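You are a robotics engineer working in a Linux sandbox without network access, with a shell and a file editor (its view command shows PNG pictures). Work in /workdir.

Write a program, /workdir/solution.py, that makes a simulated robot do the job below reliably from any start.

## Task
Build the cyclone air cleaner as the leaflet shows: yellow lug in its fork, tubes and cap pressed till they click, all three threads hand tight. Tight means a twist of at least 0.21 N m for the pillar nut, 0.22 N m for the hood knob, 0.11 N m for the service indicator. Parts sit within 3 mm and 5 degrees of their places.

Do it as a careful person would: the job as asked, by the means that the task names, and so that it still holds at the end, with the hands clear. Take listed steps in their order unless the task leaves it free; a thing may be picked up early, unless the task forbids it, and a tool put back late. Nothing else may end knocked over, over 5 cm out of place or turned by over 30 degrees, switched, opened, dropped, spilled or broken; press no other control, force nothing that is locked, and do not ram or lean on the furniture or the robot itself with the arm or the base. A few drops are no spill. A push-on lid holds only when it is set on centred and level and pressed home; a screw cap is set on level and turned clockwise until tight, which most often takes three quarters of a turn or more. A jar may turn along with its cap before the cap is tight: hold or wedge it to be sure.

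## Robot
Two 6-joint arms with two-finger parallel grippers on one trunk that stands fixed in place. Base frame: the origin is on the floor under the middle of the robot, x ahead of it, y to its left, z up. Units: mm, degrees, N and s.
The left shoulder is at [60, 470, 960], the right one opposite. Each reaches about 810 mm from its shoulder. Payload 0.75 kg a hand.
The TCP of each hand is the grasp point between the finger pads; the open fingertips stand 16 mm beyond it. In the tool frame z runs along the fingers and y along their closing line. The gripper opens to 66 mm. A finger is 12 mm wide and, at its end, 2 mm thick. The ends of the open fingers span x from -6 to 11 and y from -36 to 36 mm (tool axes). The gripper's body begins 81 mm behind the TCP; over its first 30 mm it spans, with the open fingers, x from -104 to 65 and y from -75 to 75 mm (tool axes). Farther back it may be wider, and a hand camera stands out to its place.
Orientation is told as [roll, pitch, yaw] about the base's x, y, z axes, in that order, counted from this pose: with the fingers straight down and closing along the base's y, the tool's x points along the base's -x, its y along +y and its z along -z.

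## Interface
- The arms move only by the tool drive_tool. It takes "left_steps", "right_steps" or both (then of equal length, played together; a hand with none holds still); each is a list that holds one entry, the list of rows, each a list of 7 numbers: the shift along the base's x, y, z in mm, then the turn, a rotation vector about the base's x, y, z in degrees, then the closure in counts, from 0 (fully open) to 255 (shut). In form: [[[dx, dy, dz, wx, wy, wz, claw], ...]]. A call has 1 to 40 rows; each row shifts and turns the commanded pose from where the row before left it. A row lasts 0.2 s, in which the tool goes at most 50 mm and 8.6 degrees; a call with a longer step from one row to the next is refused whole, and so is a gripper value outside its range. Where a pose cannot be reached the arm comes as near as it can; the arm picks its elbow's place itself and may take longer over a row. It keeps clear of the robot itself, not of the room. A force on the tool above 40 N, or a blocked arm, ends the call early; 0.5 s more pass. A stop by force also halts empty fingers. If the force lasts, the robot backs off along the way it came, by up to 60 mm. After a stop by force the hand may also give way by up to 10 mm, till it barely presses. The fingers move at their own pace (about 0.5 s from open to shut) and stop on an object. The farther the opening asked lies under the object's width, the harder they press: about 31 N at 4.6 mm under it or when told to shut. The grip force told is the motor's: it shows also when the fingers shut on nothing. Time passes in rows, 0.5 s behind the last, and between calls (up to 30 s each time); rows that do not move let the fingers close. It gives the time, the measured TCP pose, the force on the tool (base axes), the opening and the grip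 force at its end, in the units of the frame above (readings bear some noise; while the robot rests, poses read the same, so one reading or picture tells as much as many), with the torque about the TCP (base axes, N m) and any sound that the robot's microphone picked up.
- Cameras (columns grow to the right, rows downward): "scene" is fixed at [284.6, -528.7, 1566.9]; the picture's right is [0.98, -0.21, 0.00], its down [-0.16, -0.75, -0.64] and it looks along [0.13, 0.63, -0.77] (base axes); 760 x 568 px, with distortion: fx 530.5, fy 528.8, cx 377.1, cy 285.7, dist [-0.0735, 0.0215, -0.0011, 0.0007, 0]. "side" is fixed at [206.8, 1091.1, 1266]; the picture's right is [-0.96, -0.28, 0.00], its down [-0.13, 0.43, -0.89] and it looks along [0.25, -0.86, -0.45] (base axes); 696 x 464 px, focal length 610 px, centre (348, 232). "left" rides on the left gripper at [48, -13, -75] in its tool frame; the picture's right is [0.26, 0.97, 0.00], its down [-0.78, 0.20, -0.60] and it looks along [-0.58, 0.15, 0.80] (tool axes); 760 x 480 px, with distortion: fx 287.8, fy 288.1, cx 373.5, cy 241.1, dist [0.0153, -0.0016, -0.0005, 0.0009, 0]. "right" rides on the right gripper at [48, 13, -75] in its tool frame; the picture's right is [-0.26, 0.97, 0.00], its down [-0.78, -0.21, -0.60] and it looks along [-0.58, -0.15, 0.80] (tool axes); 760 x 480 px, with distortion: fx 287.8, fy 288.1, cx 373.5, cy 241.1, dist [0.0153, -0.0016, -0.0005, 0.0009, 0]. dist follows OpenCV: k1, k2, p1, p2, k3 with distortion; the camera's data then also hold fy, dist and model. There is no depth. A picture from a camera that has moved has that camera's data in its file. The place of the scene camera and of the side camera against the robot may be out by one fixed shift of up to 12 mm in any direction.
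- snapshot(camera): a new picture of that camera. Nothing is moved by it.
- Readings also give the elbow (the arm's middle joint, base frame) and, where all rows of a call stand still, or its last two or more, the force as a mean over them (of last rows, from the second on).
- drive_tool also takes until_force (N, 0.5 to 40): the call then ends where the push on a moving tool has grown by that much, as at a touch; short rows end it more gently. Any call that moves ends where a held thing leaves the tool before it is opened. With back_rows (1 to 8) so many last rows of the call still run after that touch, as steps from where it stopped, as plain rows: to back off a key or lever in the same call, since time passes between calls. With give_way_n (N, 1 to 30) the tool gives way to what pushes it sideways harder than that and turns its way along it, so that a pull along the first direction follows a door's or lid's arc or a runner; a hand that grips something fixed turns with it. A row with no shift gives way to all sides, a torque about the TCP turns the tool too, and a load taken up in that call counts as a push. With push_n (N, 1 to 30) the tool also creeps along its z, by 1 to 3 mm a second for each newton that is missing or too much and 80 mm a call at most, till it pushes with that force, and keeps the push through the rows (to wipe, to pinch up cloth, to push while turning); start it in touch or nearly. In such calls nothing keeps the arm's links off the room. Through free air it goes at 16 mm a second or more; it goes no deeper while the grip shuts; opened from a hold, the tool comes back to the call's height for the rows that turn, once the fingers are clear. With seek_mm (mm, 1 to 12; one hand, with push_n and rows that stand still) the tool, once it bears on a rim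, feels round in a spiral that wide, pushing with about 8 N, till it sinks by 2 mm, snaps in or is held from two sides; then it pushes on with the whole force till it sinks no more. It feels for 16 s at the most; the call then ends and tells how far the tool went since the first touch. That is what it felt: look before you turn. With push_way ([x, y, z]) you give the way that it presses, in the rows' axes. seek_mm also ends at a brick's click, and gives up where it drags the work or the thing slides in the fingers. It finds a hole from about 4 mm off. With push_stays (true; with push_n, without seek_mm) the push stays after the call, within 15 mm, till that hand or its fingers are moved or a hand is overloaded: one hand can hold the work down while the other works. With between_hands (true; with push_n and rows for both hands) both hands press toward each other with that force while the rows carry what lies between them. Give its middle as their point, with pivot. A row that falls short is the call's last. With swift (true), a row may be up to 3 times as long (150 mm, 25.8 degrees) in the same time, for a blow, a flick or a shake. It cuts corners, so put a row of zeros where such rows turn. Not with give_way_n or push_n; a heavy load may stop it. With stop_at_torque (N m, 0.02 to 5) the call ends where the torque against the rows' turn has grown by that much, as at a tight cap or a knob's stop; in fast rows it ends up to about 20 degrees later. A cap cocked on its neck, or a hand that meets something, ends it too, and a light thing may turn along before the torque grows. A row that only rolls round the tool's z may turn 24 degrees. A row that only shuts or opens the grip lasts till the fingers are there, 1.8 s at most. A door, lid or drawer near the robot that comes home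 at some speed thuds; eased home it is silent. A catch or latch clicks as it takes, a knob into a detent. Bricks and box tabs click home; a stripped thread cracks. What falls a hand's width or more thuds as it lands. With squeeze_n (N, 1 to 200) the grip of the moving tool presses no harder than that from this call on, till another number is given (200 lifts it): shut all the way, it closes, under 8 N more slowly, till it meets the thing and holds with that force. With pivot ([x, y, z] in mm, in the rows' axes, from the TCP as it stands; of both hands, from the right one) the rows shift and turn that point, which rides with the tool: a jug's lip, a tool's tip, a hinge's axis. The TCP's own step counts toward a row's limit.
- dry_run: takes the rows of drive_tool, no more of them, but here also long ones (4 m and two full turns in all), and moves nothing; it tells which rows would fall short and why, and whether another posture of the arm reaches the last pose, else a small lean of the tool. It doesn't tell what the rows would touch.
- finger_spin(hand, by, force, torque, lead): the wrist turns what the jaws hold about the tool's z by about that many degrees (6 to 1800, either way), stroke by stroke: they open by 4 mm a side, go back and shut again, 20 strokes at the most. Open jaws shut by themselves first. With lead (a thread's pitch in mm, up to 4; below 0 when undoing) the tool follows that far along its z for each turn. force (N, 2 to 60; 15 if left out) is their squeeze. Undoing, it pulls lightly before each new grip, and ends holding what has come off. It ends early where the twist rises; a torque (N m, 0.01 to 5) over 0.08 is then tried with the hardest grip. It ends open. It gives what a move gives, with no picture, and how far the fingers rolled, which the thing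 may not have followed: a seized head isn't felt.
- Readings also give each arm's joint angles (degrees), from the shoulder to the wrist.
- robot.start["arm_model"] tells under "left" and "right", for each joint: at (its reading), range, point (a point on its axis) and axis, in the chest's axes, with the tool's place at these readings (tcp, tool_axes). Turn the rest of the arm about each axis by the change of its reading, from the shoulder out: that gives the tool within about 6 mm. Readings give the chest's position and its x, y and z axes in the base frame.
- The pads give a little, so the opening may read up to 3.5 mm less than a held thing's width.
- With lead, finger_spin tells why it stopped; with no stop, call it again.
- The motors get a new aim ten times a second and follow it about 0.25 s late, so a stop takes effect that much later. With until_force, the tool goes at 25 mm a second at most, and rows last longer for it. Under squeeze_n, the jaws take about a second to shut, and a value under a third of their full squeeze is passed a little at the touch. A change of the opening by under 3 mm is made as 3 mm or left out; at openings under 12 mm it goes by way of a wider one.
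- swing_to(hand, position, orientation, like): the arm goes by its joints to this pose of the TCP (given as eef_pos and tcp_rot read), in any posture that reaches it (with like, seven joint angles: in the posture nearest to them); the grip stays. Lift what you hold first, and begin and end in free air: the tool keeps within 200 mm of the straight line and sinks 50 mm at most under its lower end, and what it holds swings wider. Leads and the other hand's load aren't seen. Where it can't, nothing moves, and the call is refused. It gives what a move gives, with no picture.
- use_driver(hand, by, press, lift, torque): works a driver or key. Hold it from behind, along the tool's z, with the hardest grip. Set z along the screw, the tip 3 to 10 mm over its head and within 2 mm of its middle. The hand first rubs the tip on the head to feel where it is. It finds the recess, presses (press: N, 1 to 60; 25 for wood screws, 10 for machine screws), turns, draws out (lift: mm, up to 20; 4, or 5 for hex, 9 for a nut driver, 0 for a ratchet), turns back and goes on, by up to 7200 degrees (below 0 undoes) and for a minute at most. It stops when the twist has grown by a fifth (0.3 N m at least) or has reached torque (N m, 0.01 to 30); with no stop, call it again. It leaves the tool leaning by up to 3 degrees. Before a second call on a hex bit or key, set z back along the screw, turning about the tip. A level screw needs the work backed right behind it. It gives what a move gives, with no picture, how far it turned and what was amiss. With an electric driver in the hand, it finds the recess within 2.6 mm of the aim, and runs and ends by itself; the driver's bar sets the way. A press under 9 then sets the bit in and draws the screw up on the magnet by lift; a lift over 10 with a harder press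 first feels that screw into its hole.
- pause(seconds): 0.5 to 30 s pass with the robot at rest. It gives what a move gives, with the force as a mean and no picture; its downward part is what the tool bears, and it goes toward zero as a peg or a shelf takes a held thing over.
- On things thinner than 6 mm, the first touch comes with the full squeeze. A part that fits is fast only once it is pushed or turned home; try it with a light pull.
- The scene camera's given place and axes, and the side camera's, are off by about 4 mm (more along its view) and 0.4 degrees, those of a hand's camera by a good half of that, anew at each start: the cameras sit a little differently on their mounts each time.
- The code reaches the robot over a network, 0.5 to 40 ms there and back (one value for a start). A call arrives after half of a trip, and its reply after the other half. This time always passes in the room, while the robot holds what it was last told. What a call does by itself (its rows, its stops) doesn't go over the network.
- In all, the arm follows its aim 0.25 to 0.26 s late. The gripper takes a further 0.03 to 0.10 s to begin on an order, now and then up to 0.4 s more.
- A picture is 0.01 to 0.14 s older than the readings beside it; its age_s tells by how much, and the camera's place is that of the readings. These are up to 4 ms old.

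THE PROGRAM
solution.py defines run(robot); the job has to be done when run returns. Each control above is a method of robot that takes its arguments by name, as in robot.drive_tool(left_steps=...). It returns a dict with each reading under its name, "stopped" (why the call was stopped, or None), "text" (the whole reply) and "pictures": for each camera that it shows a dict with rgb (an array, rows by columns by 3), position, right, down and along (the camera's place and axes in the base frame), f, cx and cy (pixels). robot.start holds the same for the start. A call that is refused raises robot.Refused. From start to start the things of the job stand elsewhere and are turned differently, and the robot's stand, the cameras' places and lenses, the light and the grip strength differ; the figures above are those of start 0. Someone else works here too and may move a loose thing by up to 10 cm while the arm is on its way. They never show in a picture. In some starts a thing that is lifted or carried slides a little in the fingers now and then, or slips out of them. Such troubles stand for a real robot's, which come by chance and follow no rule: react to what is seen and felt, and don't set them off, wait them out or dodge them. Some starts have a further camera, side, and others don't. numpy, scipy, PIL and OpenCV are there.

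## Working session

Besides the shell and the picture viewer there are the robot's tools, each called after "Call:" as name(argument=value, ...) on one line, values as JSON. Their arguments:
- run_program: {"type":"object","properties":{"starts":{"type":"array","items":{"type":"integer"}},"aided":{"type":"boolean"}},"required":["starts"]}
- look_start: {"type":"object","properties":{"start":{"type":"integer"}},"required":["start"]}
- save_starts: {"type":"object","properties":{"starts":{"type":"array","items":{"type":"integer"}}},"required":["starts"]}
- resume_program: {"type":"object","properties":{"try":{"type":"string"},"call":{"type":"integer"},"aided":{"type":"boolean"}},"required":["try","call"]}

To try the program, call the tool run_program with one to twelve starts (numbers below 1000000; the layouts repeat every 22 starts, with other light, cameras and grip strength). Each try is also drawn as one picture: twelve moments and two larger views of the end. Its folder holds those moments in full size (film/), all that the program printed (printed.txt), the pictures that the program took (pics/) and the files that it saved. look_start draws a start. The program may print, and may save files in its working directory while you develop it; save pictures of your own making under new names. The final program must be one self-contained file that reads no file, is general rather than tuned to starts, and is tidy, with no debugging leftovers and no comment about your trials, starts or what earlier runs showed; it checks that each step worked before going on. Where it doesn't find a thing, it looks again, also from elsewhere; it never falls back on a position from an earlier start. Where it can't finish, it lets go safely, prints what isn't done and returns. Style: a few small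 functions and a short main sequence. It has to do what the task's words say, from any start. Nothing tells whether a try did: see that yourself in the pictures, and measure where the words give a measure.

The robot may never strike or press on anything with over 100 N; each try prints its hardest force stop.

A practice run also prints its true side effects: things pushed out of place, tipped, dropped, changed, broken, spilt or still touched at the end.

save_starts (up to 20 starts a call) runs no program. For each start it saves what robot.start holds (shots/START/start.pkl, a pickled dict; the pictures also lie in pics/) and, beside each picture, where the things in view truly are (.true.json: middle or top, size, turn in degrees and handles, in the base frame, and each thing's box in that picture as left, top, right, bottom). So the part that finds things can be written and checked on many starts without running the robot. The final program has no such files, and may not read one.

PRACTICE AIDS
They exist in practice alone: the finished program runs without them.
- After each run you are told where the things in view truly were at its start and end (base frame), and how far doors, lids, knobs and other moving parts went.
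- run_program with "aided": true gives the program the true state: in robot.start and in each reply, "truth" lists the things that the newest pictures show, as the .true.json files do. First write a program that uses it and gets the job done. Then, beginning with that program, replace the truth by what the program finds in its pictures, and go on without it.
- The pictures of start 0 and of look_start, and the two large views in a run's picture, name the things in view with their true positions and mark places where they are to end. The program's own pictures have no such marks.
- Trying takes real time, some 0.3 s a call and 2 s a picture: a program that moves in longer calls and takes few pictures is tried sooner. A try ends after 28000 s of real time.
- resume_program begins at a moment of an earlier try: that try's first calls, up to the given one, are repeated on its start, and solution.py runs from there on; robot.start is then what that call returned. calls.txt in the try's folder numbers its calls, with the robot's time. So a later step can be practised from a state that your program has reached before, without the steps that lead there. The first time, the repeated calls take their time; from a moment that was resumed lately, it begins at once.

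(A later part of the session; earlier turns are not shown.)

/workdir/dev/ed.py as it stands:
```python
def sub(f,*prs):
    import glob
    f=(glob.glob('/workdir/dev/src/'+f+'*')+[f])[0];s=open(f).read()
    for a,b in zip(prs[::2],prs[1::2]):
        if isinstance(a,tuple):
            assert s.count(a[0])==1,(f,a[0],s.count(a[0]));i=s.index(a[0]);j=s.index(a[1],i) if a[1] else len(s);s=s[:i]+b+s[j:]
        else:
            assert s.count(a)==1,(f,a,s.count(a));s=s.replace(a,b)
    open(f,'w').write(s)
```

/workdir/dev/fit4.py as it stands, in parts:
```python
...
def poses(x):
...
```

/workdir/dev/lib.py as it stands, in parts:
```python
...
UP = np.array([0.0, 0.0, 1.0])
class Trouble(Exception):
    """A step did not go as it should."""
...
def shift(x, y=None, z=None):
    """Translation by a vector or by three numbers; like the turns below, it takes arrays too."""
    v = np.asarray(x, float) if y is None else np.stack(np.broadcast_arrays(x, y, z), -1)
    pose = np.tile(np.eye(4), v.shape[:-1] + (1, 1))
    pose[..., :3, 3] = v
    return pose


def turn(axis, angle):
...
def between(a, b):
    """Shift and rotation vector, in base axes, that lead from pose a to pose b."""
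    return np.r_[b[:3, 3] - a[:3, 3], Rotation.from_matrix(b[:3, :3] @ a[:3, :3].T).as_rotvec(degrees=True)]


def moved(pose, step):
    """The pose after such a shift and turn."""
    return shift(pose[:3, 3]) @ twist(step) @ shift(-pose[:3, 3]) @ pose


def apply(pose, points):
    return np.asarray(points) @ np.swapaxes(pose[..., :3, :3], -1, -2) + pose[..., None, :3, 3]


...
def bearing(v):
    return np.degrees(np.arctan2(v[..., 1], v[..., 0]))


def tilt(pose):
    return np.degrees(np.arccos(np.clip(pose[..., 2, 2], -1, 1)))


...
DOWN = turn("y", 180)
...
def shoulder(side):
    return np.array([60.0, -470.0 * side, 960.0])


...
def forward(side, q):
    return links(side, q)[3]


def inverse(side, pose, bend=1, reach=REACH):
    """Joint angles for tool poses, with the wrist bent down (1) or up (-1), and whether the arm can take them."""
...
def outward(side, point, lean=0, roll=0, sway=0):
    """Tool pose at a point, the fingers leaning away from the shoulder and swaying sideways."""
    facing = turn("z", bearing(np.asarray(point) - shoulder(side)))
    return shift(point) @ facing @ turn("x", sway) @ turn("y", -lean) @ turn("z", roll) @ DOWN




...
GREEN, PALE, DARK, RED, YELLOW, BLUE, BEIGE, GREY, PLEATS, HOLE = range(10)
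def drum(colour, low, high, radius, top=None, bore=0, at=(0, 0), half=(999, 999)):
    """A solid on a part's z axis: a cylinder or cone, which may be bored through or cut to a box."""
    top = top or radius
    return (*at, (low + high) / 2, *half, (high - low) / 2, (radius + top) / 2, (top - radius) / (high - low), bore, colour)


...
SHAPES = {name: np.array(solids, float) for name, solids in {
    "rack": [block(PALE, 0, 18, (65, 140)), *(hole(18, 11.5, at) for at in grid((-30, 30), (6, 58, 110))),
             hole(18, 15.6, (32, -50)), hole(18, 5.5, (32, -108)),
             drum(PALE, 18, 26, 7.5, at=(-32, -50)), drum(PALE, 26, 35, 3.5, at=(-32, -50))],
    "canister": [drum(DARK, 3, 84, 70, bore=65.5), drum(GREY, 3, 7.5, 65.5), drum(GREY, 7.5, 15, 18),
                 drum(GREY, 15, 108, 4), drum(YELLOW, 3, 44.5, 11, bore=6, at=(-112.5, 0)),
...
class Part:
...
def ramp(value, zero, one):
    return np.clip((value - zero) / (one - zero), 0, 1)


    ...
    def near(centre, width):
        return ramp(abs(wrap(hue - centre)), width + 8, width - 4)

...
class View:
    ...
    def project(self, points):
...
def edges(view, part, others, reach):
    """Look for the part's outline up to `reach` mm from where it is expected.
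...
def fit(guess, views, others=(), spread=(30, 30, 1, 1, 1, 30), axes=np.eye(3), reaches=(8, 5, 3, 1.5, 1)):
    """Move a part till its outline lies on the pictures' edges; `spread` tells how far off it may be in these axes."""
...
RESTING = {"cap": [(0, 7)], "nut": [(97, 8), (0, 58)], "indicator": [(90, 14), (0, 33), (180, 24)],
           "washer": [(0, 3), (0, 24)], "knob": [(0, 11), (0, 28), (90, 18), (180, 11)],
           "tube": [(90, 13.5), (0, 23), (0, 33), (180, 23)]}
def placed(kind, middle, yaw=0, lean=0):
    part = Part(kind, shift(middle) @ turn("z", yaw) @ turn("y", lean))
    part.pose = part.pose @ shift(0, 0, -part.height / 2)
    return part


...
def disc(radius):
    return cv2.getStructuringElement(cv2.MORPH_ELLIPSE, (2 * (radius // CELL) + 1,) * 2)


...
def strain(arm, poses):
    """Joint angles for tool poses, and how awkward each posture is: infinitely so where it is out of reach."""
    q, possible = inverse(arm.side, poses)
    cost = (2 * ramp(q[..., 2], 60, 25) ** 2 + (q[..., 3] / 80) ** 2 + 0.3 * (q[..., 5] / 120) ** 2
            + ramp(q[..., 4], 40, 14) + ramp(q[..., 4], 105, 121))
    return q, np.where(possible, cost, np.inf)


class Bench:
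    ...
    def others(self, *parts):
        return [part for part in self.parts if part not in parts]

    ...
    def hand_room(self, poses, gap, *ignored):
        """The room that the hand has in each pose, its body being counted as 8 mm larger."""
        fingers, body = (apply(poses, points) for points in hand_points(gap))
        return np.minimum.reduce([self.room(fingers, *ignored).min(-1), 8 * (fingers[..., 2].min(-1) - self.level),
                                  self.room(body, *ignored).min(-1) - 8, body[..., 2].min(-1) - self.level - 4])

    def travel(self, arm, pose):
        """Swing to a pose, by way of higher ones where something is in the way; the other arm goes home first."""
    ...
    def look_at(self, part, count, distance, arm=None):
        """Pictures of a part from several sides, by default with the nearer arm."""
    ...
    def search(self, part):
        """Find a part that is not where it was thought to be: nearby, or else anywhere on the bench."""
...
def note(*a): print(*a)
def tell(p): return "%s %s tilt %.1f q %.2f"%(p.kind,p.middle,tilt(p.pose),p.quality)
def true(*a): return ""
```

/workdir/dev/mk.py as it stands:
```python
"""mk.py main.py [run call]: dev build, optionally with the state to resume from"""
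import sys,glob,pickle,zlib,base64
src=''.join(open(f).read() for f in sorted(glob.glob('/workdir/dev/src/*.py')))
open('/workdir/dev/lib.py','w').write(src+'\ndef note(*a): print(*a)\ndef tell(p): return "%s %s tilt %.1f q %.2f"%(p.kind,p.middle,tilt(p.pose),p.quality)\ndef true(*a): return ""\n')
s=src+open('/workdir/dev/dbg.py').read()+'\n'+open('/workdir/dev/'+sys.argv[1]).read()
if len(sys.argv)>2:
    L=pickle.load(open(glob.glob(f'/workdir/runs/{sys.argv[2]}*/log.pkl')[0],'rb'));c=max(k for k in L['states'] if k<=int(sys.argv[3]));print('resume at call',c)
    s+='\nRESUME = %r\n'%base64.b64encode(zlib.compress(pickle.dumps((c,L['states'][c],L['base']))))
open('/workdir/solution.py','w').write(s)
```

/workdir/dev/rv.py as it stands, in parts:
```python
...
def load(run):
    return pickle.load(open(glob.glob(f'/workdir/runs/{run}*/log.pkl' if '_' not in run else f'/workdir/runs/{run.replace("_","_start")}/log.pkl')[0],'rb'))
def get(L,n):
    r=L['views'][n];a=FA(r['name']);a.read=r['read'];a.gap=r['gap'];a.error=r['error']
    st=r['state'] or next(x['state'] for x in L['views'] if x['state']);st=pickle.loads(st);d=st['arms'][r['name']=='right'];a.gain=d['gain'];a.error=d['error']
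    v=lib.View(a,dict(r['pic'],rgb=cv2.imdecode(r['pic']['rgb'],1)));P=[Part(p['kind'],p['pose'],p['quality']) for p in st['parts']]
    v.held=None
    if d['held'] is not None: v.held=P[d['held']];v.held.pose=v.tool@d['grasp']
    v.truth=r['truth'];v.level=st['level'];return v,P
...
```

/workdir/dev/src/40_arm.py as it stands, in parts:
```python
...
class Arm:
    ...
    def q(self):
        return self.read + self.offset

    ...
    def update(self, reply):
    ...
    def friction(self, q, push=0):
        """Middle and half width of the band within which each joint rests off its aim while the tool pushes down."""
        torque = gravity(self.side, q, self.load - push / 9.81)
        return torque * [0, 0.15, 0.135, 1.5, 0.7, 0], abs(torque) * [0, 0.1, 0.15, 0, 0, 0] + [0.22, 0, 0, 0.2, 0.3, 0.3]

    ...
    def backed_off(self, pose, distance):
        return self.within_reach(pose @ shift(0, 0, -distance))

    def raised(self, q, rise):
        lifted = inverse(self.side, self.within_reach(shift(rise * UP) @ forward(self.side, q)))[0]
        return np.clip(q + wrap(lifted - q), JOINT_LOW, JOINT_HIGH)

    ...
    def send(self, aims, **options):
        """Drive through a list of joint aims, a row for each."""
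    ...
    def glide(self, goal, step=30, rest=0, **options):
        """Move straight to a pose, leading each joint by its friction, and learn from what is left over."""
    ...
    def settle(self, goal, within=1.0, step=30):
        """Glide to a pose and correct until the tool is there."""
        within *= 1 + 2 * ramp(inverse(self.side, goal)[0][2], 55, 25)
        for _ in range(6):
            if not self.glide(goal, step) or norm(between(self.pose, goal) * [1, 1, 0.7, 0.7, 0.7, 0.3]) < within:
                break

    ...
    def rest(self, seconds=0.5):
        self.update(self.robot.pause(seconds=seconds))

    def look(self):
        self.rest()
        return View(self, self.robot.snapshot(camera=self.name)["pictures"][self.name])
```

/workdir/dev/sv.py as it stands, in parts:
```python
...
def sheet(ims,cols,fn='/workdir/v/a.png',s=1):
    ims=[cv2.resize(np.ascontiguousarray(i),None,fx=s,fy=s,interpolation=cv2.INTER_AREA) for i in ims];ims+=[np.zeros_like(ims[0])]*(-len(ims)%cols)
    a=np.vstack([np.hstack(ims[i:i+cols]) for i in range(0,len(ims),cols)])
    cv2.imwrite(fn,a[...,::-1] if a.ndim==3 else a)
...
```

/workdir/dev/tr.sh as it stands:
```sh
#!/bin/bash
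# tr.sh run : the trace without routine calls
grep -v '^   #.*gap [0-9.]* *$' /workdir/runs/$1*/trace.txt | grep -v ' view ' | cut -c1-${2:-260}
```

```bash
cd /workdir/dev; cat > src/70_plan.py <<'EOF'


# ---------------------------------------------------------------- choosing grips and places

PAD = np.array([3.6, 0, 11])
SPINS = turn("z", np.arange(0, 360, 10))
LEANS = (0, 10, 20, 30, 38, 45, 52, 60, 75, 90, 105, 120, 135)


@dataclass
class Hold:
    """How a kind of part is gripped: the pads' height for a grip along and across its axis, and its width there."""
    along: float
    across: float
    width: float
    weight: float = 0
    squeeze: float = 200


HOLDS = {"cap": Hold(7.5, 8, 48.6), "indicator": Hold(30, 28, 26), "safety element": Hold(46, 38, 52, 0.04),
         "main element": Hold(74, 77, 34, 0.15), "washer": Hold(0, 0, 30, squeeze=10), "nut": Hold(18, 12, 30, 0.1),
         "head": Hold(72, 72, 26, 0.15), "tube": Hold(34, 32, 27), "hood": Hold(27, 28, 36, 0.08), "knob": Hold(11, 11, 36)}


@dataclass(order=True)
class Move:
    """A way to carry a part: the arm, the tool's pose in the part's frame, and the part's pose at the end."""
    cost: float = np.inf
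    arm: Arm = field(default=None, compare=False)
    grip: np.ndarray = field(default=None, compare=False)
    goal: np.ndarray = field(default=None, compare=False)


def pinch(kind, lean):
    """The tool's pose in a part's frame that pinches it across its axis, leaning off the axis by an angle."""
    tips = 0.5 + 5 * (abs(np.sin(np.radians(lean))) + abs(np.cos(np.radians(lean))))
    height = HOLDS[kind].along if abs(lean) < 25 else HOLDS[kind].across
    return shift(0, 0, max(height, tips)) @ turn("y", lean) @ DOWN @ shift(-PAD)


def grips(part, most):
    """The grips that lean off the part's axis by so much at most; from 90 degrees on, also those from end to end."""
    found = [pinch(part.kind, lean) for lean in sorted({*LEANS, *np.negative(LEANS)}, key=abs) if abs(lean) <= most]
    if most >= 90 and part.kind in ("tube", "indicator", "knob"):
        found += [shift(0, 0, part.height / 2) @ turn("x", side) @ shift(-PAD) for side in (-90, 90)]
    return found


def grip_width(part, grip):
    return part.height if abs(grip[2, 1]) > 0.7 else HOLDS[part.kind].width


def opening(part, grip):
    return min(66, grip_width(part, grip) + 11)


def pose_cost(bench, arm, poses, gap, part, base=0):
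    """How awkward or cramped tool poses are; only the easiest are checked for room."""
    cost = strain(arm, poses)[1] + (tilt(poses @ DOWN) / 60) ** 2 + (poses[:, 2, 1] / 0.2) ** 2 + base
    short = np.argsort(cost)[:min(120, (cost < 40).sum())]
    total = np.full(len(poses), np.inf)
    if len(short):
        room = bench.hand_room(poses[short], gap, part)
        total[short] = np.where(room > 0, cost[short] + 6 * np.exp(-np.abs(room) / 3), np.inf)
    return total


def best_move(bench, arm, part, options, goals, goal_cost=0):
    """The cheapest way to carry a part to one of the goals. All parts but the head may end in any turn about their axis."""
    best = Move()
    for grip in options:
        taking = pose_cost(bench, arm, part.pose @ SPINS @ grip, opening(part, grip), part, 3 * abs(grip[2, 1]))
        if taking.min() + np.min(goal_cost) < best.cost:
            putting = pose_cost(bench, arm, goals @ grip, opening(part, grip), part, goal_cost)
            i, j = [(taking + putting).argmin()] * 2 if goals is part.goals else (taking.argmin(), putting.argmin())
            best = min(best, Move(taking[i] + putting[j], arm, SPINS[i] @ grip, goals[j] @ inv(SPINS[i])))
    return best


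def free_spots(bench, part, radius):
    """Places on the bench or the rack where a part can be set down within the left arm's reach, and their costs."""
    inner = cv2.erode(bench.chart.bench, disc(int(25 + radius / 2)), borderValue=0)[::6, ::6] > 0
    spots = np.c_[bench.chart.cells[::6, ::6][inner], np.full(inner.sum(), bench.level)]
    flat = [(0, 54, 18)] if part.kind == "hood" else [(0, 84, 18), (0, 32, 18)]
    spots = np.vstack([spots, apply(bench.part("rack").pose, flat)])
    column, on_rack = spots[:, None] + np.outer((2, 15, 40), UP), spots[:, 2] > bench.level + 9
    room = np.where(on_rack, bench.room(column, part, bench.part("rack"), limit=150).min(1),
                    bench.room(column, part, limit=150).min(1)) - radius
    far = norm((spots - shoulder(bench.left.side))[:, :2], axis=1)
    cost = (on_rack + 2 * ramp(room, 45, 8) + 3 * ramp(far, 500, 590) + 3 * (far > 590)
            + norm(spots - bench.part("canister").middle, axis=1) / 400)
    keep = (room > 8) & (far < 700)
    return spots[keep], cost[keep]


def resting_places(bench, part):
    """Poses in which a part can wait, and how much trouble it would be to go on from each."""
    spots, cost = free_spots(bench, part, part.radius)
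    goals = [(shift(spots)[:, None] @ SPINS[::2]).reshape(-1, 4, 4)]
    costs = [np.repeat(cost, len(SPINS[::2])) + 99 * (part.kind == "indicator")]
    if part.kind in ("tube", "nut", "indicator", "knob"):
        lean, height = next(way for way in RESTING[part.kind] if way[0] % 180)
        spots, cost = free_spots(bench, part, part.size)
        lying = (shift(spots)[:, None] @ SPINS[::2] @ placed(part.kind, (0, 0, height), 0, lean).pose).reshape(-1, 4, 4)
        onward = np.min([strain(arm, lying @ pinch(part.kind, lean))[1] + 4 * (arm is bench.right)
                         for arm in bench.arms for lean in (-52, 45)], 0)
        goals.append(lying)
        costs.append(np.repeat(cost, len(SPINS[::2])) + onward + (2 if part.kind in ("tube", "indicator") else 6))
    return np.concatenate(goals), np.concatenate(costs)


def fitting_move(bench, part, seat, most_lean):
    """The best way for the left arm to carry a part straight to its seat."""
    goals = seat @ SPINS
    return best_move(bench, bench.left, part, grips(part, most_lean), goals, keyed=part.kind == "head")


def parking_move(bench, part):
    """The best way to carry a part to where it is easier to take."""
    goals, costs = resting_places(bench, part)
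    return min(best_move(bench, arm, part, grips(part, tilt(part.pose) + 62), goals, costs) for arm in bench.arms)
EOF
python - <<'EOF'
from ed import sub
sub('70_plan','def best_move(bench, arm, part, options, goals, goal_cost=0):','def best_move(bench, arm, part, options, goals, goal_cost=0, keyed=False):',
'if goals is part.goals else','if keyed else','The cheapest way to carry a part to one of the goals. All parts but the head may end in any turn about their axis.','The cheapest way to carry a part to one of the goals, in any turn about its axis unless it is keyed.',
'''    goals = seat @ SPINS
    return best_move(bench, bench.left, part, grips(part, most_lean), goals, keyed''','''    return best_move(bench, bench.left, part, grips(part, most_lean), seat @ SPINS, keyed''')
EOF
rm src/70_handle.py; cat > src/75_handle.py <<'EOF'


# ---------------------------------------------------------------- taking and putting down

def close_on(arm, part, grip):
    """Put the open fingers around a part and shut them."""
    pose = part.pose @ grip
    arm.grip(opening(part, grip))
    arm.settle(pose @ shift(0, 0, -26), 2.5)
    if part.kind == "washer":
        arm.settle(shift(3 * UP) @ pose, 1.3, step=10)
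        arm.glide(shift(-UP) @ pose)
    else:
        arm.settle(pose, 1.3, step=10)
    arm.grip(0, squeeze_n=HOLDS[part.kind].squeeze)
    note('gap', arm.gap, 'grasp off', between(inv(grip), inv(arm.pose) @ part.pose))  # DEV
    if not -6 < arm.gap - grip_width(part, grip) < 3:
        draw_back(arm, opening(part, grip))
        raise Trouble(f"the {part.kind} is not between the fingers")
    off = between(inv(grip), inv(arm.pose) @ part.pose)
    arm.held, arm.grasp, arm.load = part, moved(inv(grip), off * [1, 0, 1, 0, 1, 0]), HOLDS[part.kind].weight


def draw_back(arm, gap):
    arm.grip(gap)
    arm.held, arm.load = None, 0
    arm.glide(arm.backed_off(arm.pose, 50), 15)
    arm.grip(66)


def let_go(arm):
    arm.held.pose = arm.pose @ arm.grasp
    draw_back(arm, opening(arm.held, inv(arm.grasp)))


def take(bench, part, move):
    """Have a last look at a part from just over it, grip it and lift it."""
    arm = move.arm
    bench.travel(arm, arm.backed_off(part.pose @ move.grip, 35 + part.radius))
    seen = fit(part, [arm.look()], bench.others(part), (20, 20, 1, 2, 2, 30))
    note('hover', tell(seen), 'moved', seen.middle - part.middle, true(part.kind, part.middle))  # DEV
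    if seen.quality < 0.25:
        raise Trouble(f"the {part.kind} has moved")
    part.pose = seen.pose
    close_on(arm, part, move.grip)
    arm.glide(forward(arm.side, arm.raised(arm.q, 50)), 15)


def check_hand(bench, arm, view):
    """See how the part really sits in the fingers: as it was taken, or slid."""
    part = arm.held
    part.pose = view.tool @ arm.grasp
    firm, slid = (fit(part, [view], bench.others(part), spread, view.tool[:3, :3], reaches) for spread, reaches in (
        ((0.7, 0.2, 0.3, 0.2, 0.5, 0.2), (3, 2, 1, 1)), ((4, 0.3, 3, 0.3, 8, 0.3), (8, 5, 3, 2, 1, 1))))
    seen = slid if slid.quality > firm.quality + 0.04 else firm
    note('in hand q %.2f %.2f' % (firm.quality, slid.quality), *[between(arm.grasp, inv(view.tool) @ s.pose) for s in (firm, slid)], tell(seen), true(part.kind, seen.middle))  # DEV
    part.pose, arm.grasp = seen.pose, inv(view.tool) @ seen.pose


def bring(bench, arm, pose):
    """Carry the held part to a little over a pose, and look."""
    bench.travel(arm, forward(arm.side, arm.raised(inverse(arm.side, pose @ inv(arm.grasp))[0], 25)))
    view = arm.look()
    check_hand(bench, arm, view)
    return view


def park(bench, part, move):
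    """Set a part down where it is easier to take."""
    arm = move.arm
    note('PARK', tell(part), arm.name, 'cost %.1f lean %.0f' % (move.cost, tilt(move.grip @ DOWN)), move.goal[:3, 3], 'tilt %.0f' % tilt(move.goal))  # DEV
    take(bench, part, move)
    bring(bench, arm, shift(10 * UP) @ move.goal)
    arm.settle(shift(8 * UP) @ move.goal @ inv(arm.grasp), 2)
    arm.glide(shift(-UP) @ move.goal @ inv(arm.grasp), 4)
    note('  down', between(move.goal, arm.pose @ arm.grasp), arm.force)  # DEV
    let_go(arm)
EOF
cat > e3.py <<'EOF'
def see(b,p,n=2,d=170,arm=None,spread=(20,20,10,10,10,20)):
    V=b.look_at(p,n,d,arm);f=fit(p,V,b.others(p),spread);C=b.part('canister');note('SEE',tell(f),'moved',f.middle-p.middle,'in can',(inv(C.pose)@f.pose)[:3,3],true(p.kind,p.middle),true('canister'));p.pose=f.pose
def rel(A,goal,t=''): note('  rel',t,between(goal,A.pose@A.grasp),'F',A.force)
def fetch(b,kind,at,lean=0,part=None):
    A=b.left;p=part or b.part(kind);C=b.part('canister')
    for _ in range(6):
        try:
            m=fitting_move(b,p,C.pose@shift(at),lean)
            if m.cost>12: note('direct',m.cost);park(b,p,parking_move(b,p));continue
            note('FETCH',kind,'%.1f lean %.0f'%(m.cost,tilt(m.grip@DOWN)));take(b,p,m);return m.goal
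        except Trouble as e: note('TROUBLE',e);b.search(p)
def push(A,rows=10,**k):
    A.send([A.aim]*rows,**k);A.aim=A.read-A.friction(A.q)[0]
def over(b,g,above):
    A=b.left;v=bring(b,A,shift(0,0,above)@g);C=b.part('canister')
    f=fit(C,[v],b.others(C),(20,20,.3,.1,.1,10));ch=f.pose@inv(C.pose);note('CAN',tell(f),between(C.pose,f.pose),true('canister'))
    for p in [C]+b.fitted: p.pose=ch@p.pose
    g=ch@g;A.settle(shift(0,0,above)@g@inv(A.grasp));rel(A,g);return g
def spin(A,**k):
    p=A.pose;A.update(A.robot.finger_spin(hand=A.name,**k));A.aim=A.read;note('spin',between(p,A.pose),A.gap)
EOF
cat > m1.py <<'EOF'
def main(b):
    A=b.left;b.fitted=[b.part(k) for k in('safety element','main element','washer')]
    g=over(b,fetch(b,'nut',(0,0,108)),6)
    b.travel(A,A.pose);A.settle(shift(0,0,4)@g@inv(A.grasp))
    for z in(1,-2,-5,-8,-11): A.glide(shift(0,0,z)@g@inv(A.grasp),3);rel(A,g,z)
    A.look();note(true('nut'))
    for k in range(2): spin(A,by=1800,force=20,torque=.3,lead=1.25);A.look();note(true('nut'),true('canister'))
    A.held.pose=g@shift(0,0,-11);A.held=None;A.load=0;A.grip(50);A.glide(shift(0,0,110)@A.pose);A.grip(66);see(b,b.part('nut'),d=200)
    b.travel(A,forward(A.side,A.home))
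EOF
cat e3.py m1.py > e.py; grep -B3 -A3 'SEE washer' ../runs/016*/trace.txt | cut -c1-100
```

```text
   #318 view 5
   #319 381s swing l p [541.7 312.5 927.4] F [-4.  2. -1.] Mz -0.01 gap 66.0  
   #321 view 6
SEE washer [538.7 315.5 833.2] tilt 0.3 yaw 149.0 q 0.61 moved [-1.3  0.5  2.4] in can [ 0.1  1.2 91
TROUBLE there is no way to move the nut
   #322 384s swing l p [ 273.3  517.5 1081.5] F [2. 1. 1.] Mz 0.02 gap 66.0  
   #323 386s swing r p [ 583.  -257.7  950.7] F [-4. -0. -0.] Mz 0.05 gap 66.0  
```

```bash
cd /workdir/dev; python mk.py e.py 016 321
```

```text
resume at call 321
```

Call:
resume_program(try="016_start0", call=321, aided=true)

```text
start 0: the program ran to its end; ended at 599 s after 91 calls; force stops 0; side effects: none; picture: runs/017_start0/film.png
truly, at the start (base frame, mm): cleaner canister middle [602.0, 262.0, 794.0], turned 57.0 degrees; safety element middle [514.0, 507.0, 769.0], turned -169.0 degrees; main element middle [487.0, 630.0, 782.0], turned 91.0 degrees; sealing washer middle [394.0, -118.0, 765.0], turned -81.0 degrees; cyclone head middle [647.0, 532.0, 786.0], turned -97.0 degrees; rain hood middle [607.0, -1.0, 758.0], turned -87.0 degrees; pillar nut middle [621.0, -179.0, 751.0], turned -130.0 degrees; hood knob middle [505.0, -251.0, 751.0], turned 6.0 degrees; service indicator middle [330.0, -194.0, 754.0], turned 91.0 degrees; transit cap middle [397.0, -257.0, 747.0], turned 86.0 degrees; swirl tube middle [346.0, 214.0, 752.0], turned -68.0 degrees; swirl tube middle [409.0, 343.0, 752.0], turned -57.0 degrees; swirl tube middle [366.0, 115.0, 752.0], turned 45.0 degrees; swirl tube middle [346.0, 328.0, 752.0], turned -101.0 degrees; swirl tube middle [422.0, 236.0, 753.0], turned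 178.0 degrees; swirl tube middle [394.0, 286.0, 753.0], turned 44.0 degrees
truly, at the end (base frame, mm): cleaner canister middle [544.0, 309.0, 794.0], turned 58.0 degrees; main element middle [542.0, 310.0, 790.0], turned 47.0 degrees; sealing washer middle [541.0, 311.0, 834.0], turned 70.0 degrees; cyclone head middle [647.0, 532.0, 786.0], turned -97.0 degrees; rain hood middle [607.0, -1.0, 758.0], turned -87.0 degrees; pillar nut middle [542.0, 311.0, 894.0], turned 34.0 degrees; hood knob middle [505.0, -251.0, 751.0], turned 6.0 degrees; service indicator middle [330.0, -194.0, 754.0], turned 91.0 degrees; transit cap middle [600.0, 404.0, 798.0], turned -29.0 degrees; swirl tube middle [346.0, 214.0, 752.0], turned -68.0 degrees; swirl tube middle [409.0, 343.0, 752.0], turned -57.0 degrees; swirl tube middle [366.0, 115.0, 752.0], turned 45.0 degrees; swirl tube middle [346.0, 328.0, 752.0], turned -101.0 degrees; swirl tube middle [405.0, 235.0, 752.0], turned -165.0 degrees; swirl tube middle [394.0, 286.0, 753.0], turned 44.0 degrees
```

```bash
cd /workdir/dev; ./tr.sh 017 420
```

```text
direct inf
PARK nut [ 622.  -175.9  748.6] tilt 97.2 yaw 129.5 q 0.46 right cost 13.9 lean 105 [389.3  -9.7 770.4] tilt 97
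hover nut [ 622.3 -177.   747.6] tilt 97.1 yaw 128.9 q 0.43 moved [ 0.2 -1.  -1. ] TRUE nut [621.0, -179.0, 751.0] yaw -130.0 tilt 97
   #329 392s drive r 1 [0. 0. 0.] p [ 592.3 -152.2  765.2] F [-5. -3.  1.] Mz 0.01 gap 28.8 {'squeeze_n': 200} 
gap 28.8 grasp off [ 0.4 -1.2 -0.5  0.1  0.1 -0.4]
in hand q 0.48 0.50 [-0.4 -0.3 -0.3 -0.   0.3 -0. ] [-0.5 -0.3 -0.2  0.   0.7  0.1] nut [417.3  40.9 810.9] tilt 96.0 yaw -60.9 q 0.48 TRUE nut [416.0, 38.0, 813.0] yaw -27.0 tilt 96
  down [-0.2  0.7  2.3 -0.1 -0.   0.1] [-1.  -3.9  7.2]
direct inf
PARK nut [415.6  36.9 766.1] tilt 97.1 yaw -64.7 q 0.46 left cost 3.4 lean 52 [426.  484.  737.9] tilt 0
hover nut [409.5  40.6 765.8] tilt 97.4 yaw -71.8 q 0.51 moved [-6.   3.7 -0.3] TRUE nut [408.0, 38.0, 767.0] yaw -18.0 tilt 96
   #353 419s drive l 1 [0. 0. 0.] p [393.3  12.7 780.2] F [-3.  3.  2.] Mz 0.01 gap 29.1 {'squeeze_n': 200} 
gap 29.1 grasp off [ 0.2  1.1  0.3 -0.1  0.1  0.2]
in hand q 0.23 0.24 [-0.1  0.1  0.2 -0.  -0.2  0. ] [-0.5  0.1  0.8 -0.  -0.8  0. ] nut [429.1 483.5 833.1] tilt 1.0 yaw -130.0 q 0.23 TRUE nut [430.0, 481.0, 834.0] yaw 78.0 tilt 2
  down [-1.3 -0.7  0.8 -0.3  0.5  0.1] [-4.3 -0.6  5.3]
FETCH nut 0.1 lean 0
hover nut [423.9 483.  792.7] tilt 0.2 yaw -129.5 q 0.29 moved [-1.3 -0.6  0.5] TRUE nut [425.0, 480.0, 793.0] yaw 78.0 tilt 0
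   #378 447s drive l 1 [0. 0. 0.] p [429.2 481.8 771.1] F [ 2. -0. -0.] Mz 0.02 gap 29.1 {'squeeze_n': 200} 
gap 29.1 grasp off [ 1.6  0.4  1.3 -0.   0.5 -0. ]
in hand q 0.28 0.34 [-0.5  0.2  0.  -0.  -0.6 -0. ] [-1.6  0.5  1.  -0.4 -2.2 -0. ] nut [541.5 315.3 939.5] tilt 3.0 yaw -160.7 q 0.34 TRUE nut [543.0, 312.0, 942.0] yaw 46.0 tilt 1
CAN canister [539.6 314.8 792.9] tilt 0.3 yaw 59.2 q 0.58 [-0.   0.   0.  -0.   0.   0.1] TRUE canister [542.0, 310.0, 794.0] yaw 59.0 tilt 0
  rel  [ 0.3  0.7  5.9  0.2  0.1 -0.1] F [ 4.9 -1.8 -2. ]
  rel 1 [-0.7  0.1 -0.5 -0.1  0.1  0.2] F [ 0.3 -0.1  0.4]
  rel -2 [-0.  -0.7 -2.2 -0.1  0.   0.2] F [1.  0.  0.4]
  rel -5 [ 0.2 -0.7 -3.  -0.2 -0.2  0.1] F [-6.4  2.6  7.4]
  rel -8 [ 0.2 -0.6 -3.1 -0.2 -0.2 -0.1] F [-5.8  3.  10.3]
  rel -11 [ 0.3 -0.6 -3.2 -0.2 -0.2 -0.1] F [-9.6  3.1 15.8]
TRUE nut [541.0, 310.0, 899.0] yaw 45.0 tilt 1
   #397 520s finge l p [541.7 310.2 880.1] F [ 1. -0. -1.] Mz -0.04 gap 7.1 {'by': 1800, 'force': 20, 'torque': 0.3, 'lead': 1.25} {'stopped': 'the grip shut on nothing', 'fingers rolled': 331.0, 'strokes': 6}
spin [ -1.8   0.2   3.1  -2.8   1.9 -89.7] 7.1
TRUE nut [541.0, 311.0, 897.0] yaw 82.0 tilt 0 TRUE canister [544.0, 309.0, 794.0] yaw 58.0 tilt 0
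   #400 586s finge l p [541.5 310.9 881.6] F [-2.  1. -0.] Mz 0.02 gap 33.8 {'by': 1800, 'force': 20, 'torque': 0.3, 'lead': 1.25} {'fingers rolled': 780.0, 'strokes': 6}
spin [ -0.2   0.7   1.5  -4.    1.2 -74. ] 33.8
TRUE nut [542.0, 311.0, 894.0] yaw 34.0 tilt 0 TRUE canister [544.0, 309.0, 794.0] yaw 58.0 tilt 0
SEE nut [542.6 313.8 893.3] tilt 0.7 yaw -160.8 q 0.33 moved [ 2.7 -1.2  3.9] in can [  0.5  -2.3 100.9] TRUE nut [542.0, 311.0, 894.0] yaw 34.0 tilt 0 TRUE canister [544.0, 309.0, 794.0] yaw 58.0 tilt 0
```

```bash
cd /workdir/dev; grep -v '^right\|^chest' ../runs/017*/texts.txt; grep -A3 '#39[4-9]' ../runs/017*/trace.txt | cut -c1-120 | grep 'view\|drive'; python rv.py 017 3 5 6 8
```

```text
#397 time: 519.6
left_eef_pos: [541.7, 310.2, 880.1]
left_tcp_rot: [-3.0, -0.7, -110.8]
left_wrist_force: [2.2, -0.4, -0.5]
left_mean force: [1.34, -0.31, -0.6]
left_moment: [-0.09, -0.13, -0.04]
left_finger_gap: 7.1
left_grasp_force: 25.4
left_joint angles: [18.1, 37.4, 0.0, 68.5, 0.6, 77.1, -92.9]
left_elbow: [278.1, 398.1, 1162.0]
fingers rolled: 331.0
strokes: 6
stopped: the grip shut on nothing

#400 time: 586.4
left_eef_pos: [541.5, 310.9, 881.6]
left_tcp_rot: [0.0, -2.9, 175.1]
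left_wrist_force: [-1.6, 0.1, -0.5]
left_mean force: [-1.59, 0.6, -0.05]
left_moment: [-0.09, -0.09, 0.02]
left_finger_gap: 33.8
left_grasp_force: 0.1
left_joint angles: [18.1, 37.1, 0.0, 68.9, 0.6, 76.8, -167.1]
left_elbow: [277.0, 399.0, 1162.8]
fingers rolled: 780.0
strokes: 6

   #394 462s drive l 3 [ 0.   0.5 -5.5] p [543.6 310.  877.1] F [-10.   3.  16.] Mz 0.0 gap 28.8  
   #396 view 6
   #399 view 7
```

View /workdir/v/a.png

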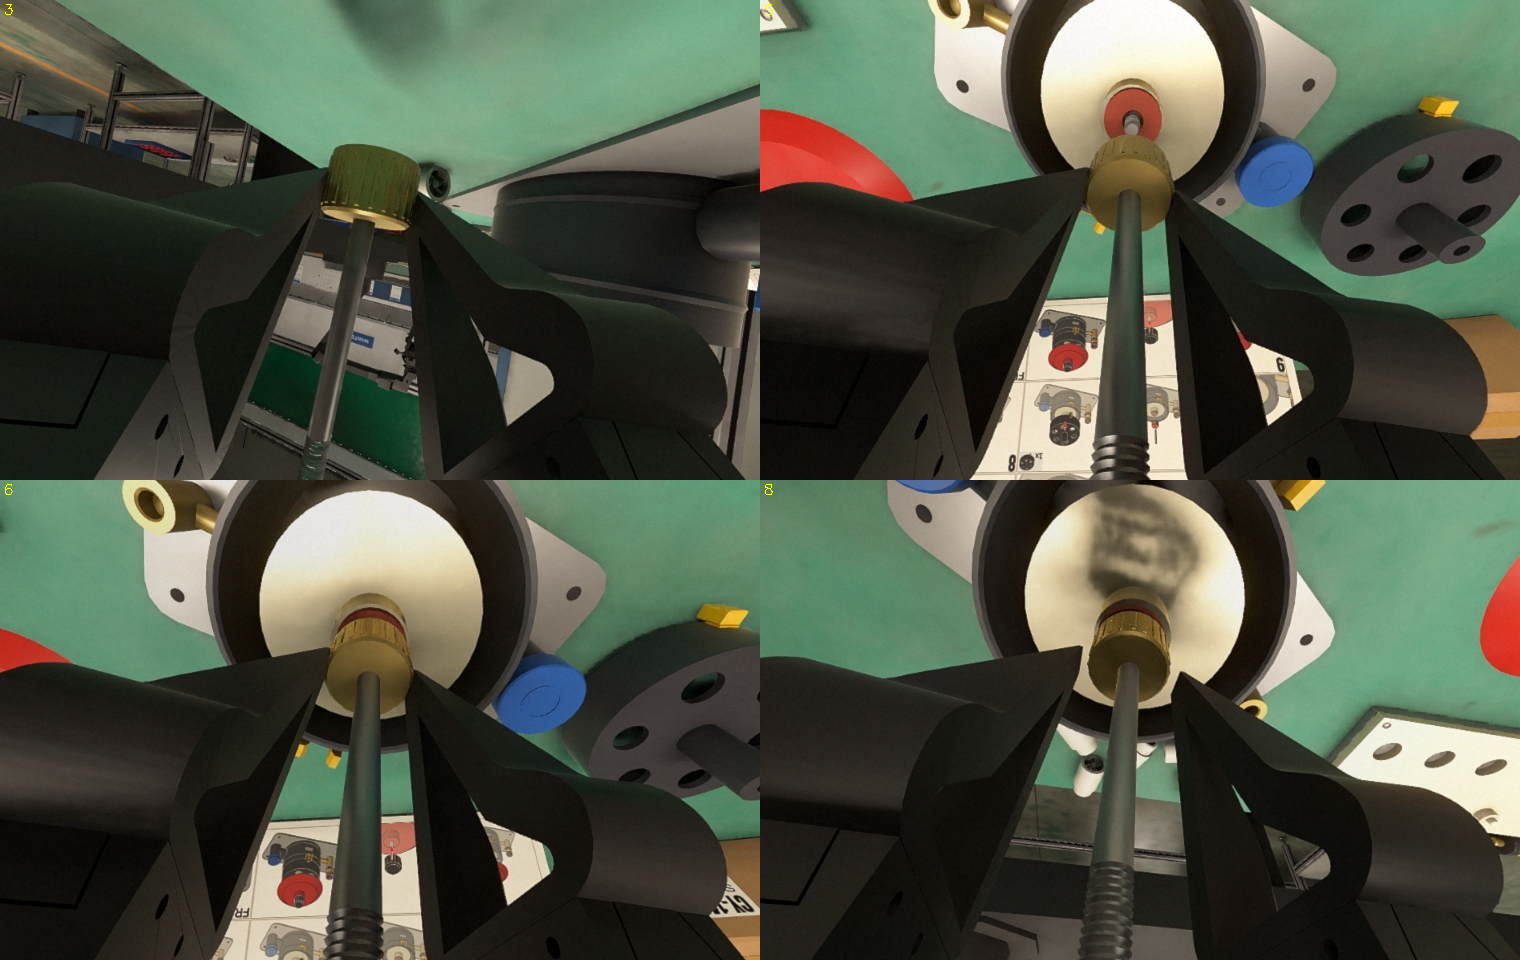

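```bash
cd /workdir/dev
export OMP_NUM_THREADS=1 OPENBLAS_NUM_THREADS=1; cat > an4.py <<'EOF'
from rv import *
L=load('017');VP=[get(L,n) for n in range(len(L['views']))]
def score(r,h,rt,top,R=15,col=lib.PLEATS,pr=False):
    lib.SHAPES['nut']=np.array([lib.drum(lib.YELLOW,0,h,R,bore=4),lib.drum(col,h,top,r)]+([lib.drum(col,top,107,rt)] if top<107 else []),float);q=[]
    for n in (0,1,2,3,4,5,6):
        v,P=VP[n];p=[p for p in P if p.kind=='nut'][0];f=fit(p,[v],[o for o in P if o is not p],(3,3,.5,2,2,2),v.tool[:3,:3]);q.append(f.quality)
        if pr: print(n,lib.between(inv(v.tool)@p.pose,inv(v.tool)@f.pose),(inv(v.tool)@f.pose)[:3,3],tilt(f.pose))
    return np.array(q)
for a in [(3.5,20,3,95),(4,20,4,107),(3.8,20,4,107),(4.2,20,4,107),(4,21,4,107),(4,22,4,107),(4,23,4,107),(4,22,3.7,88),(4,22,4,107,14.6)]: q=score(*a);print(a,q,q.mean().round(3))
score(4,22,4,107,pr=True)
EOF
python an4.py
```

```text
(3.5, 20, 3, 95) [0.42 0.5  0.4  0.25 0.3  0.29 0.37] 0.361
(4, 20, 4, 107) [0.36 0.52 0.18 0.28 0.33 0.28 0.36] 0.328
(3.8, 20, 4, 107) [0.39 0.54 0.41 0.31 0.35 0.31 0.39] 0.385
(4.2, 20, 4, 107) [0.33 0.48 0.19 0.22 0.29 0.24 0.31] 0.296
(4, 21, 4, 107) [0.32 0.45 0.2  0.25 0.33 0.26 0.32] 0.303
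(4, 22, 4, 107) [0.31 0.45 0.2  0.25 0.32 0.24 0.32] 0.298
(4, 23, 4, 107) [0.33 0.44 0.17 0.23 0.3  0.24 0.31] 0.288
(4, 22, 3.7, 88) [0.33 0.43 0.19 0.2  0.31 0.27 0.31] 0.289
(4, 22, 4, 107, 14.6) [0.3  0.42 0.18 0.25 0.33 0.23 0.29] 0.283
0 [-0.73 -0.29 -0.67 -0.02  0.94 -0.07] [14.92 -1.07 64.06] 98.10249381256358
1 [-0.42 -0.19 -0.63  0.06  0.49  0.24] [15.13 -0.19  6.75] 96.21584844855242
2 [ 0.14  4.28 -1.15 -0.2   1.74  0.19] [ 4.19  6.36 72.56] 98.82095305714687
3 [ 2.04  0.38  0.46 -0.04 -0.31  0.04] [15.27  0.38 19.17] 1.0377579534939505
4 [ 0.7   0.01  0.42 -0.41 -0.73  0.01] [ 9.56 -0.17 84.79] 0.2557778251775763
5 [-1.35  0.57  0.08  0.25  1.2  -0.01] [ 3.8   0.57 30.4 ] 0.6797299151826532
6 [-1.25  0.29  0.2  -0.02  2.64 -0.02] [ 2.34  0.79 31.52] 2.4968716312686663
```

```bash
cd /workdir/dev; export OMP_NUM_THREADS=1 OPENBLAS_NUM_THREADS=1; sed -i '/^for a in/,$d' an4.py; cat >> an4.py <<'EOF'
for a in [(3.5,20,4,87),(3.7,20,4,87),(3.7,20,4,107),(3.6,20,4,107),(3.7,19,4,107),(3.7,20,4,107,15.3),(3.7,20,4,107,15,lib.GREY)]: q=score(*a);print(a,q,q.mean().round(3))
score(3.7,20,4,107);ims=[]
for n in (2,3,4,5):
    v,P=VP[n];p=[p for p in P if p.kind=='nut'][0];f=fit(p,[v],[o for o in P if o is not p],(9,9,.5,2,2,9),v.tool[:3,:3]);im=v.rgb.copy()
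    pts,nor,off,mer,best=lib.edges(v,f,[],1);im=cv2.resize(im,None,fx=2,fy=2)
    for u,m in zip(v.project(pts),mer): cv2.circle(im,tuple((2*u+.5).round().astype(int)),2,(int(255*(1-m)),int(255*m),255),-1)
    ims.append(im[:,550:950])
sheet(ims,4)
EOF
python an4.py
```

```text
(3.5, 20, 4, 87) [0.4  0.53 0.38 0.23 0.33 0.27 0.35] 0.356
(3.7, 20, 4, 87) [0.38 0.56 0.24 0.25 0.33 0.28 0.34] 0.34
(3.7, 20, 4, 107) [0.4  0.54 0.37 0.28 0.33 0.31 0.39] 0.375
(3.6, 20, 4, 107) [0.41 0.53 0.4  0.27 0.32 0.32 0.36] 0.372
(3.7, 19, 4, 107) [0.45 0.58 0.55 0.23 0.34 0.32 0.41] 0.412
(3.7, 20, 4, 107, 15.3) [0.38 0.54 0.4  0.24 0.32 0.3  0.39] 0.367
(3.7, 20, 4, 107, 15, 7) [0.4  0.55 0.38 0.29 0.34 0.32 0.36] 0.377
```

View /workdir/v/a.png

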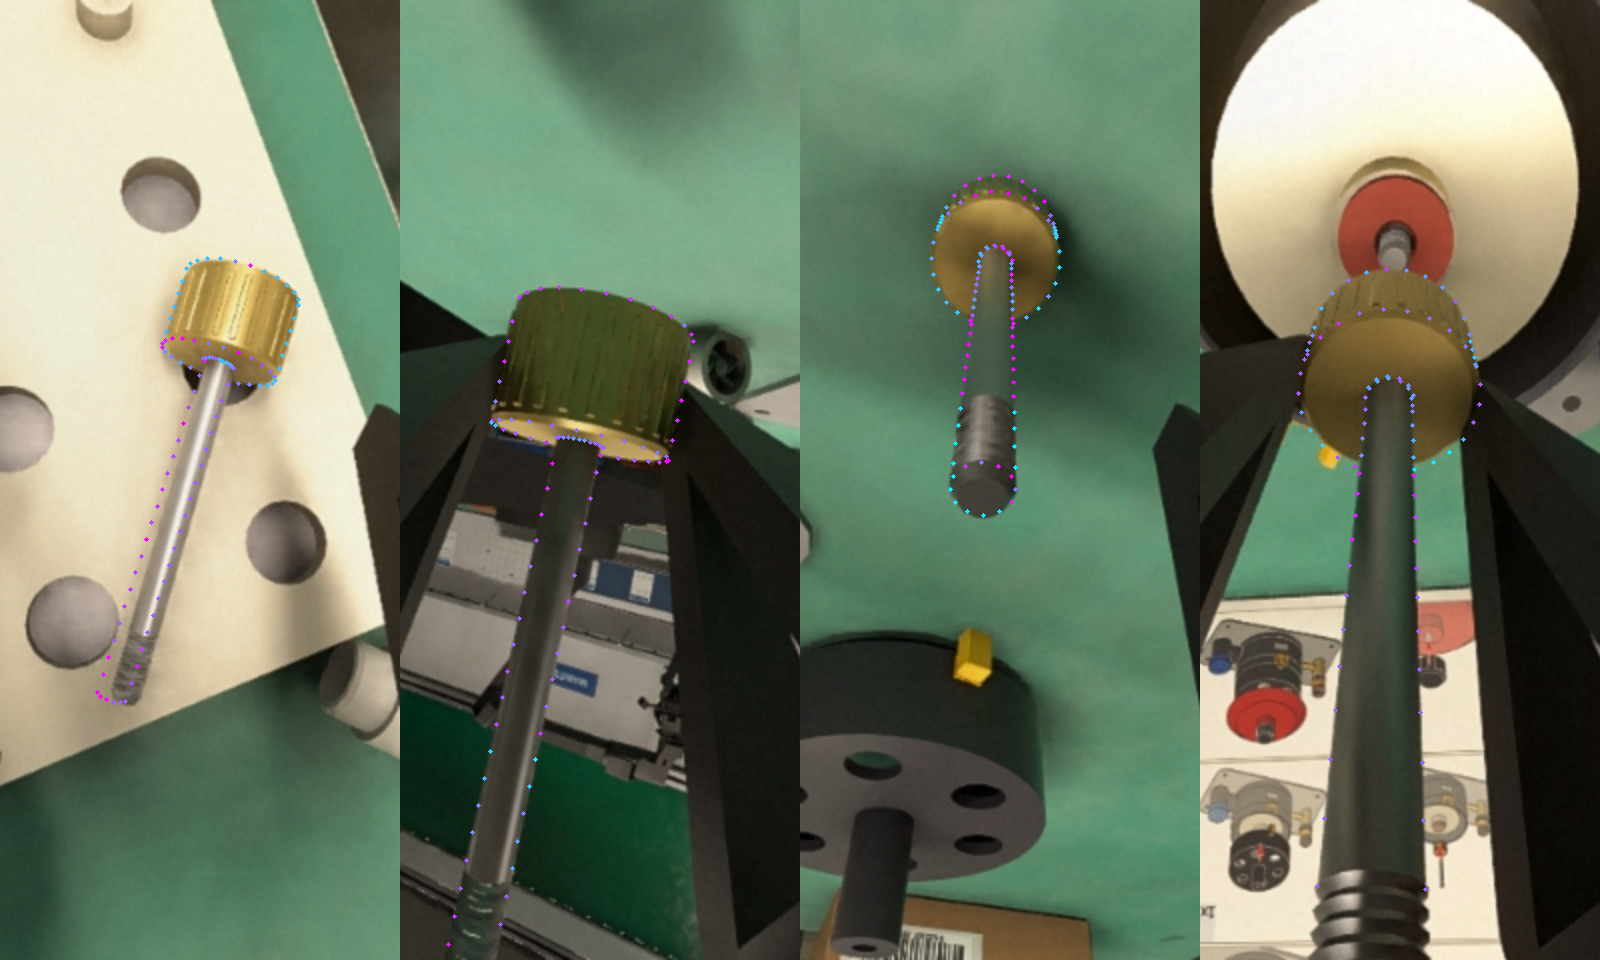

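```bash
cd /workdir/dev; export OMP_NUM_THREADS=1 OPENBLAS_NUM_THREADS=1; python - <<'EOF'
from ed import sub
sub('20','GREY, PLEATS, HOLE = range(10)','GREY, PLEATS, HOLE, BRASS = range(11)','drum(YELLOW, 3, 44.5','drum(BRASS, 3, 44.5','drum(YELLOW, 0, 8.5','drum(BRASS, 0, 8.5')
sub('30','''beige, grey, 1 - green, 0.7 * (1 - green)], -1).reshape(64, 64, 64, -1).astype(np.float32)''','''beige, grey, 1 - green, 0.7 * (1 - green),
                     near(68, 40) * ramp(vivid, 0.25, 0.4)], -1).reshape(64, 64, 64, -1).astype(np.float32)''')
EOF
python mk.py e.py; sed -i '/^for a in/,$d; s/lib.YELLOW/lib.BRASS/; s/col=lib.PLEATS/col=lib.GREY/' an4.py; cat >> an4.py <<'EOF'
for a in [(3.5,h,3.9,95,R) for h in(17,18,19,20) for R in(14.6,15)]+[(3.5,18,3.9,97),(3.5,18,3.9,93),(3.5,18,3.6,95)]: q=score(*a);print(a,q,q.mean().round(3))
score(3.5,18,3.9,95,14.8,pr=True)
EOF
python an4.py
```

```text
(3.5, 17, 3.9, 95, 14.6) [0.51 0.54 0.4  0.28 0.33 0.25 0.32] 0.375
(3.5, 17, 3.9, 95, 15) [0.53 0.55 0.44 0.27 0.37 0.3  0.35] 0.402
(3.5, 18, 3.9, 95, 14.6) [0.5  0.52 0.45 0.28 0.32 0.28 0.33] 0.383
(3.5, 18, 3.9, 95, 15) [0.5  0.52 0.48 0.27 0.38 0.33 0.37] 0.406
(3.5, 19, 3.9, 95, 14.6) [0.47 0.52 0.46 0.26 0.34 0.3  0.33] 0.383
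(3.5, 19, 3.9, 95, 15) [0.48 0.55 0.51 0.27 0.37 0.33 0.38] 0.414
(3.5, 20, 3.9, 95, 14.6) [0.42 0.5  0.52 0.3  0.36 0.32 0.37] 0.398
(3.5, 20, 3.9, 95, 15) [0.42 0.51 0.54 0.32 0.36 0.31 0.36] 0.401
(3.5, 18, 3.9, 97) [0.48 0.54 0.47 0.24 0.39 0.34 0.35] 0.401
(3.5, 18, 3.9, 93) [0.52 0.54 0.46 0.28 0.4  0.35 0.37] 0.415
(3.5, 18, 3.6, 95) [0.48 0.52 0.48 0.27 0.38 0.33 0.36] 0.402
0 [-0.8   0.04 -2.69  0.17  3.18  0.67] [14.85 -0.74 62.04] 100.44293540701358
1 [-0.15  0.28 -2.99  0.19  2.56  0.69] [15.4   0.28  4.38] 98.28261695146793
2 [ 0.44 11.17 -1.68 -2.8   2.11  3.34] [ 4.5  13.25 72.03] 99.12349295346783
3 [ 0.82  0.23 -1.48  0.08  1.95 -0.09] [14.05  0.23 17.24] 2.0991582187267377
4 [ 0.95 -0.09 -0.17 -0.42 -0.9   0.01] [ 9.81 -0.27 84.2 ] 0.40094377424826083
5 [-1.25  0.51 -0.5  -0.39 -1.84  0.  ] [ 3.91  0.51 29.82] 2.5677937526675154
6 [-0.98  0.26 -1.02 -0.71 -0.77 -0.01] [ 2.61  0.75 30.3 ] 1.0054438008906468
```

```bash
cd /workdir/dev; python - <<'EOF'
from ed import sub
sub('20','drum(YELLOW, 0, 20, 15, bore=4), drum(GREY, 20, 95, 3.5), drum(GREY, 95, 107, 3)','drum(BRASS, 0, 18.5, 15, bore=4), drum(GREY, 18.5, 93, 3.5), drum(GREY, 93, 107, 3.9)')
sub('40','''            pieces = int(max(norm(step[:3]) / 48, norm(step[3:]) / 8.3)) + 1
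''','''            only_roll = np.allclose(a[:, 2:], b[:, 2:])
            pieces = int(max(norm(step[:3]) / 48, norm(step[3:]) / (23 if only_roll else 8.3))) + 1
''','''    def grip(self, gap, **options):''','''    def roll(self, angle, pace=20, **options):
        """Turn the tool about its own axis; clockwise from above for a positive angle."""
        angles = np.linspace(0, angle, int(abs(angle) / pace) + 2)[1:]
        return self.send(self.aim + np.outer(angles, [0, 0, 0, 0, 0, self.side]), **options)

    def grip(self, gap, **options):''')
EOF
cat > m1.py <<'EOF'
def main(b):
    A=b.left;C=b.part('canister');n=b.part('nut');A.held=None
    def st(t):
        A.rest();A.robot.snapshot(camera='left');T=[x for x in A.robot.truth if 'nut' in x['name']][0]
        note(t,'tcp in nut',(inv(n.pose)@A.pose)[:3,3],'q6 %.1f e'%A.read[5],A.read-A.aim,'F',A.force,'M',A.reply['left_moment'],'gap',A.gap,A.reply['left_grasp_force'],T['centre'],T['yaw'])
    n.pose=shift(n.pose[:3,3]);g=outward(A.side,n.pose[:3,3]+[0,0,29])
    b.travel(A,shift(0,0,110)@g);A.grip(41);A.settle(shift(0,0,100)@g);A.settle(shift(0,0,15)@g,step=15)
    for z in (0,-3,-6,-9,-12,0): A.glide(shift(0,0,z)@g,3);st(z)
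    for k in range(5):
        A.roll(-150-A.side*A.aim[5]);st('back')
        g=shift(n.pose[:3,3]+[0,0,28-1.25*min(k,3)])@turn('z',bearing(A.pose[:,1])-90)@DOWN;A.settle(g);st('set')
        A.grip(0,squeeze_n=8);st('grip')
        for j in range(3): A.roll(100);st('roll')
        A.grip(41)
    A.roll(-150);A.grip(0,squeeze_n=200);st('hard')
    for j in range(8): A.roll(3);st('roll')
    A.grip(41);A.glide(shift(0,0,110)@A.pose);A.grip(66)
    b.travel(A,forward(A.side,A.home))
EOF
cat e3.py m1.py > e.py;  python mk.py e.py 017 999
```

```text
resume at call 411
```

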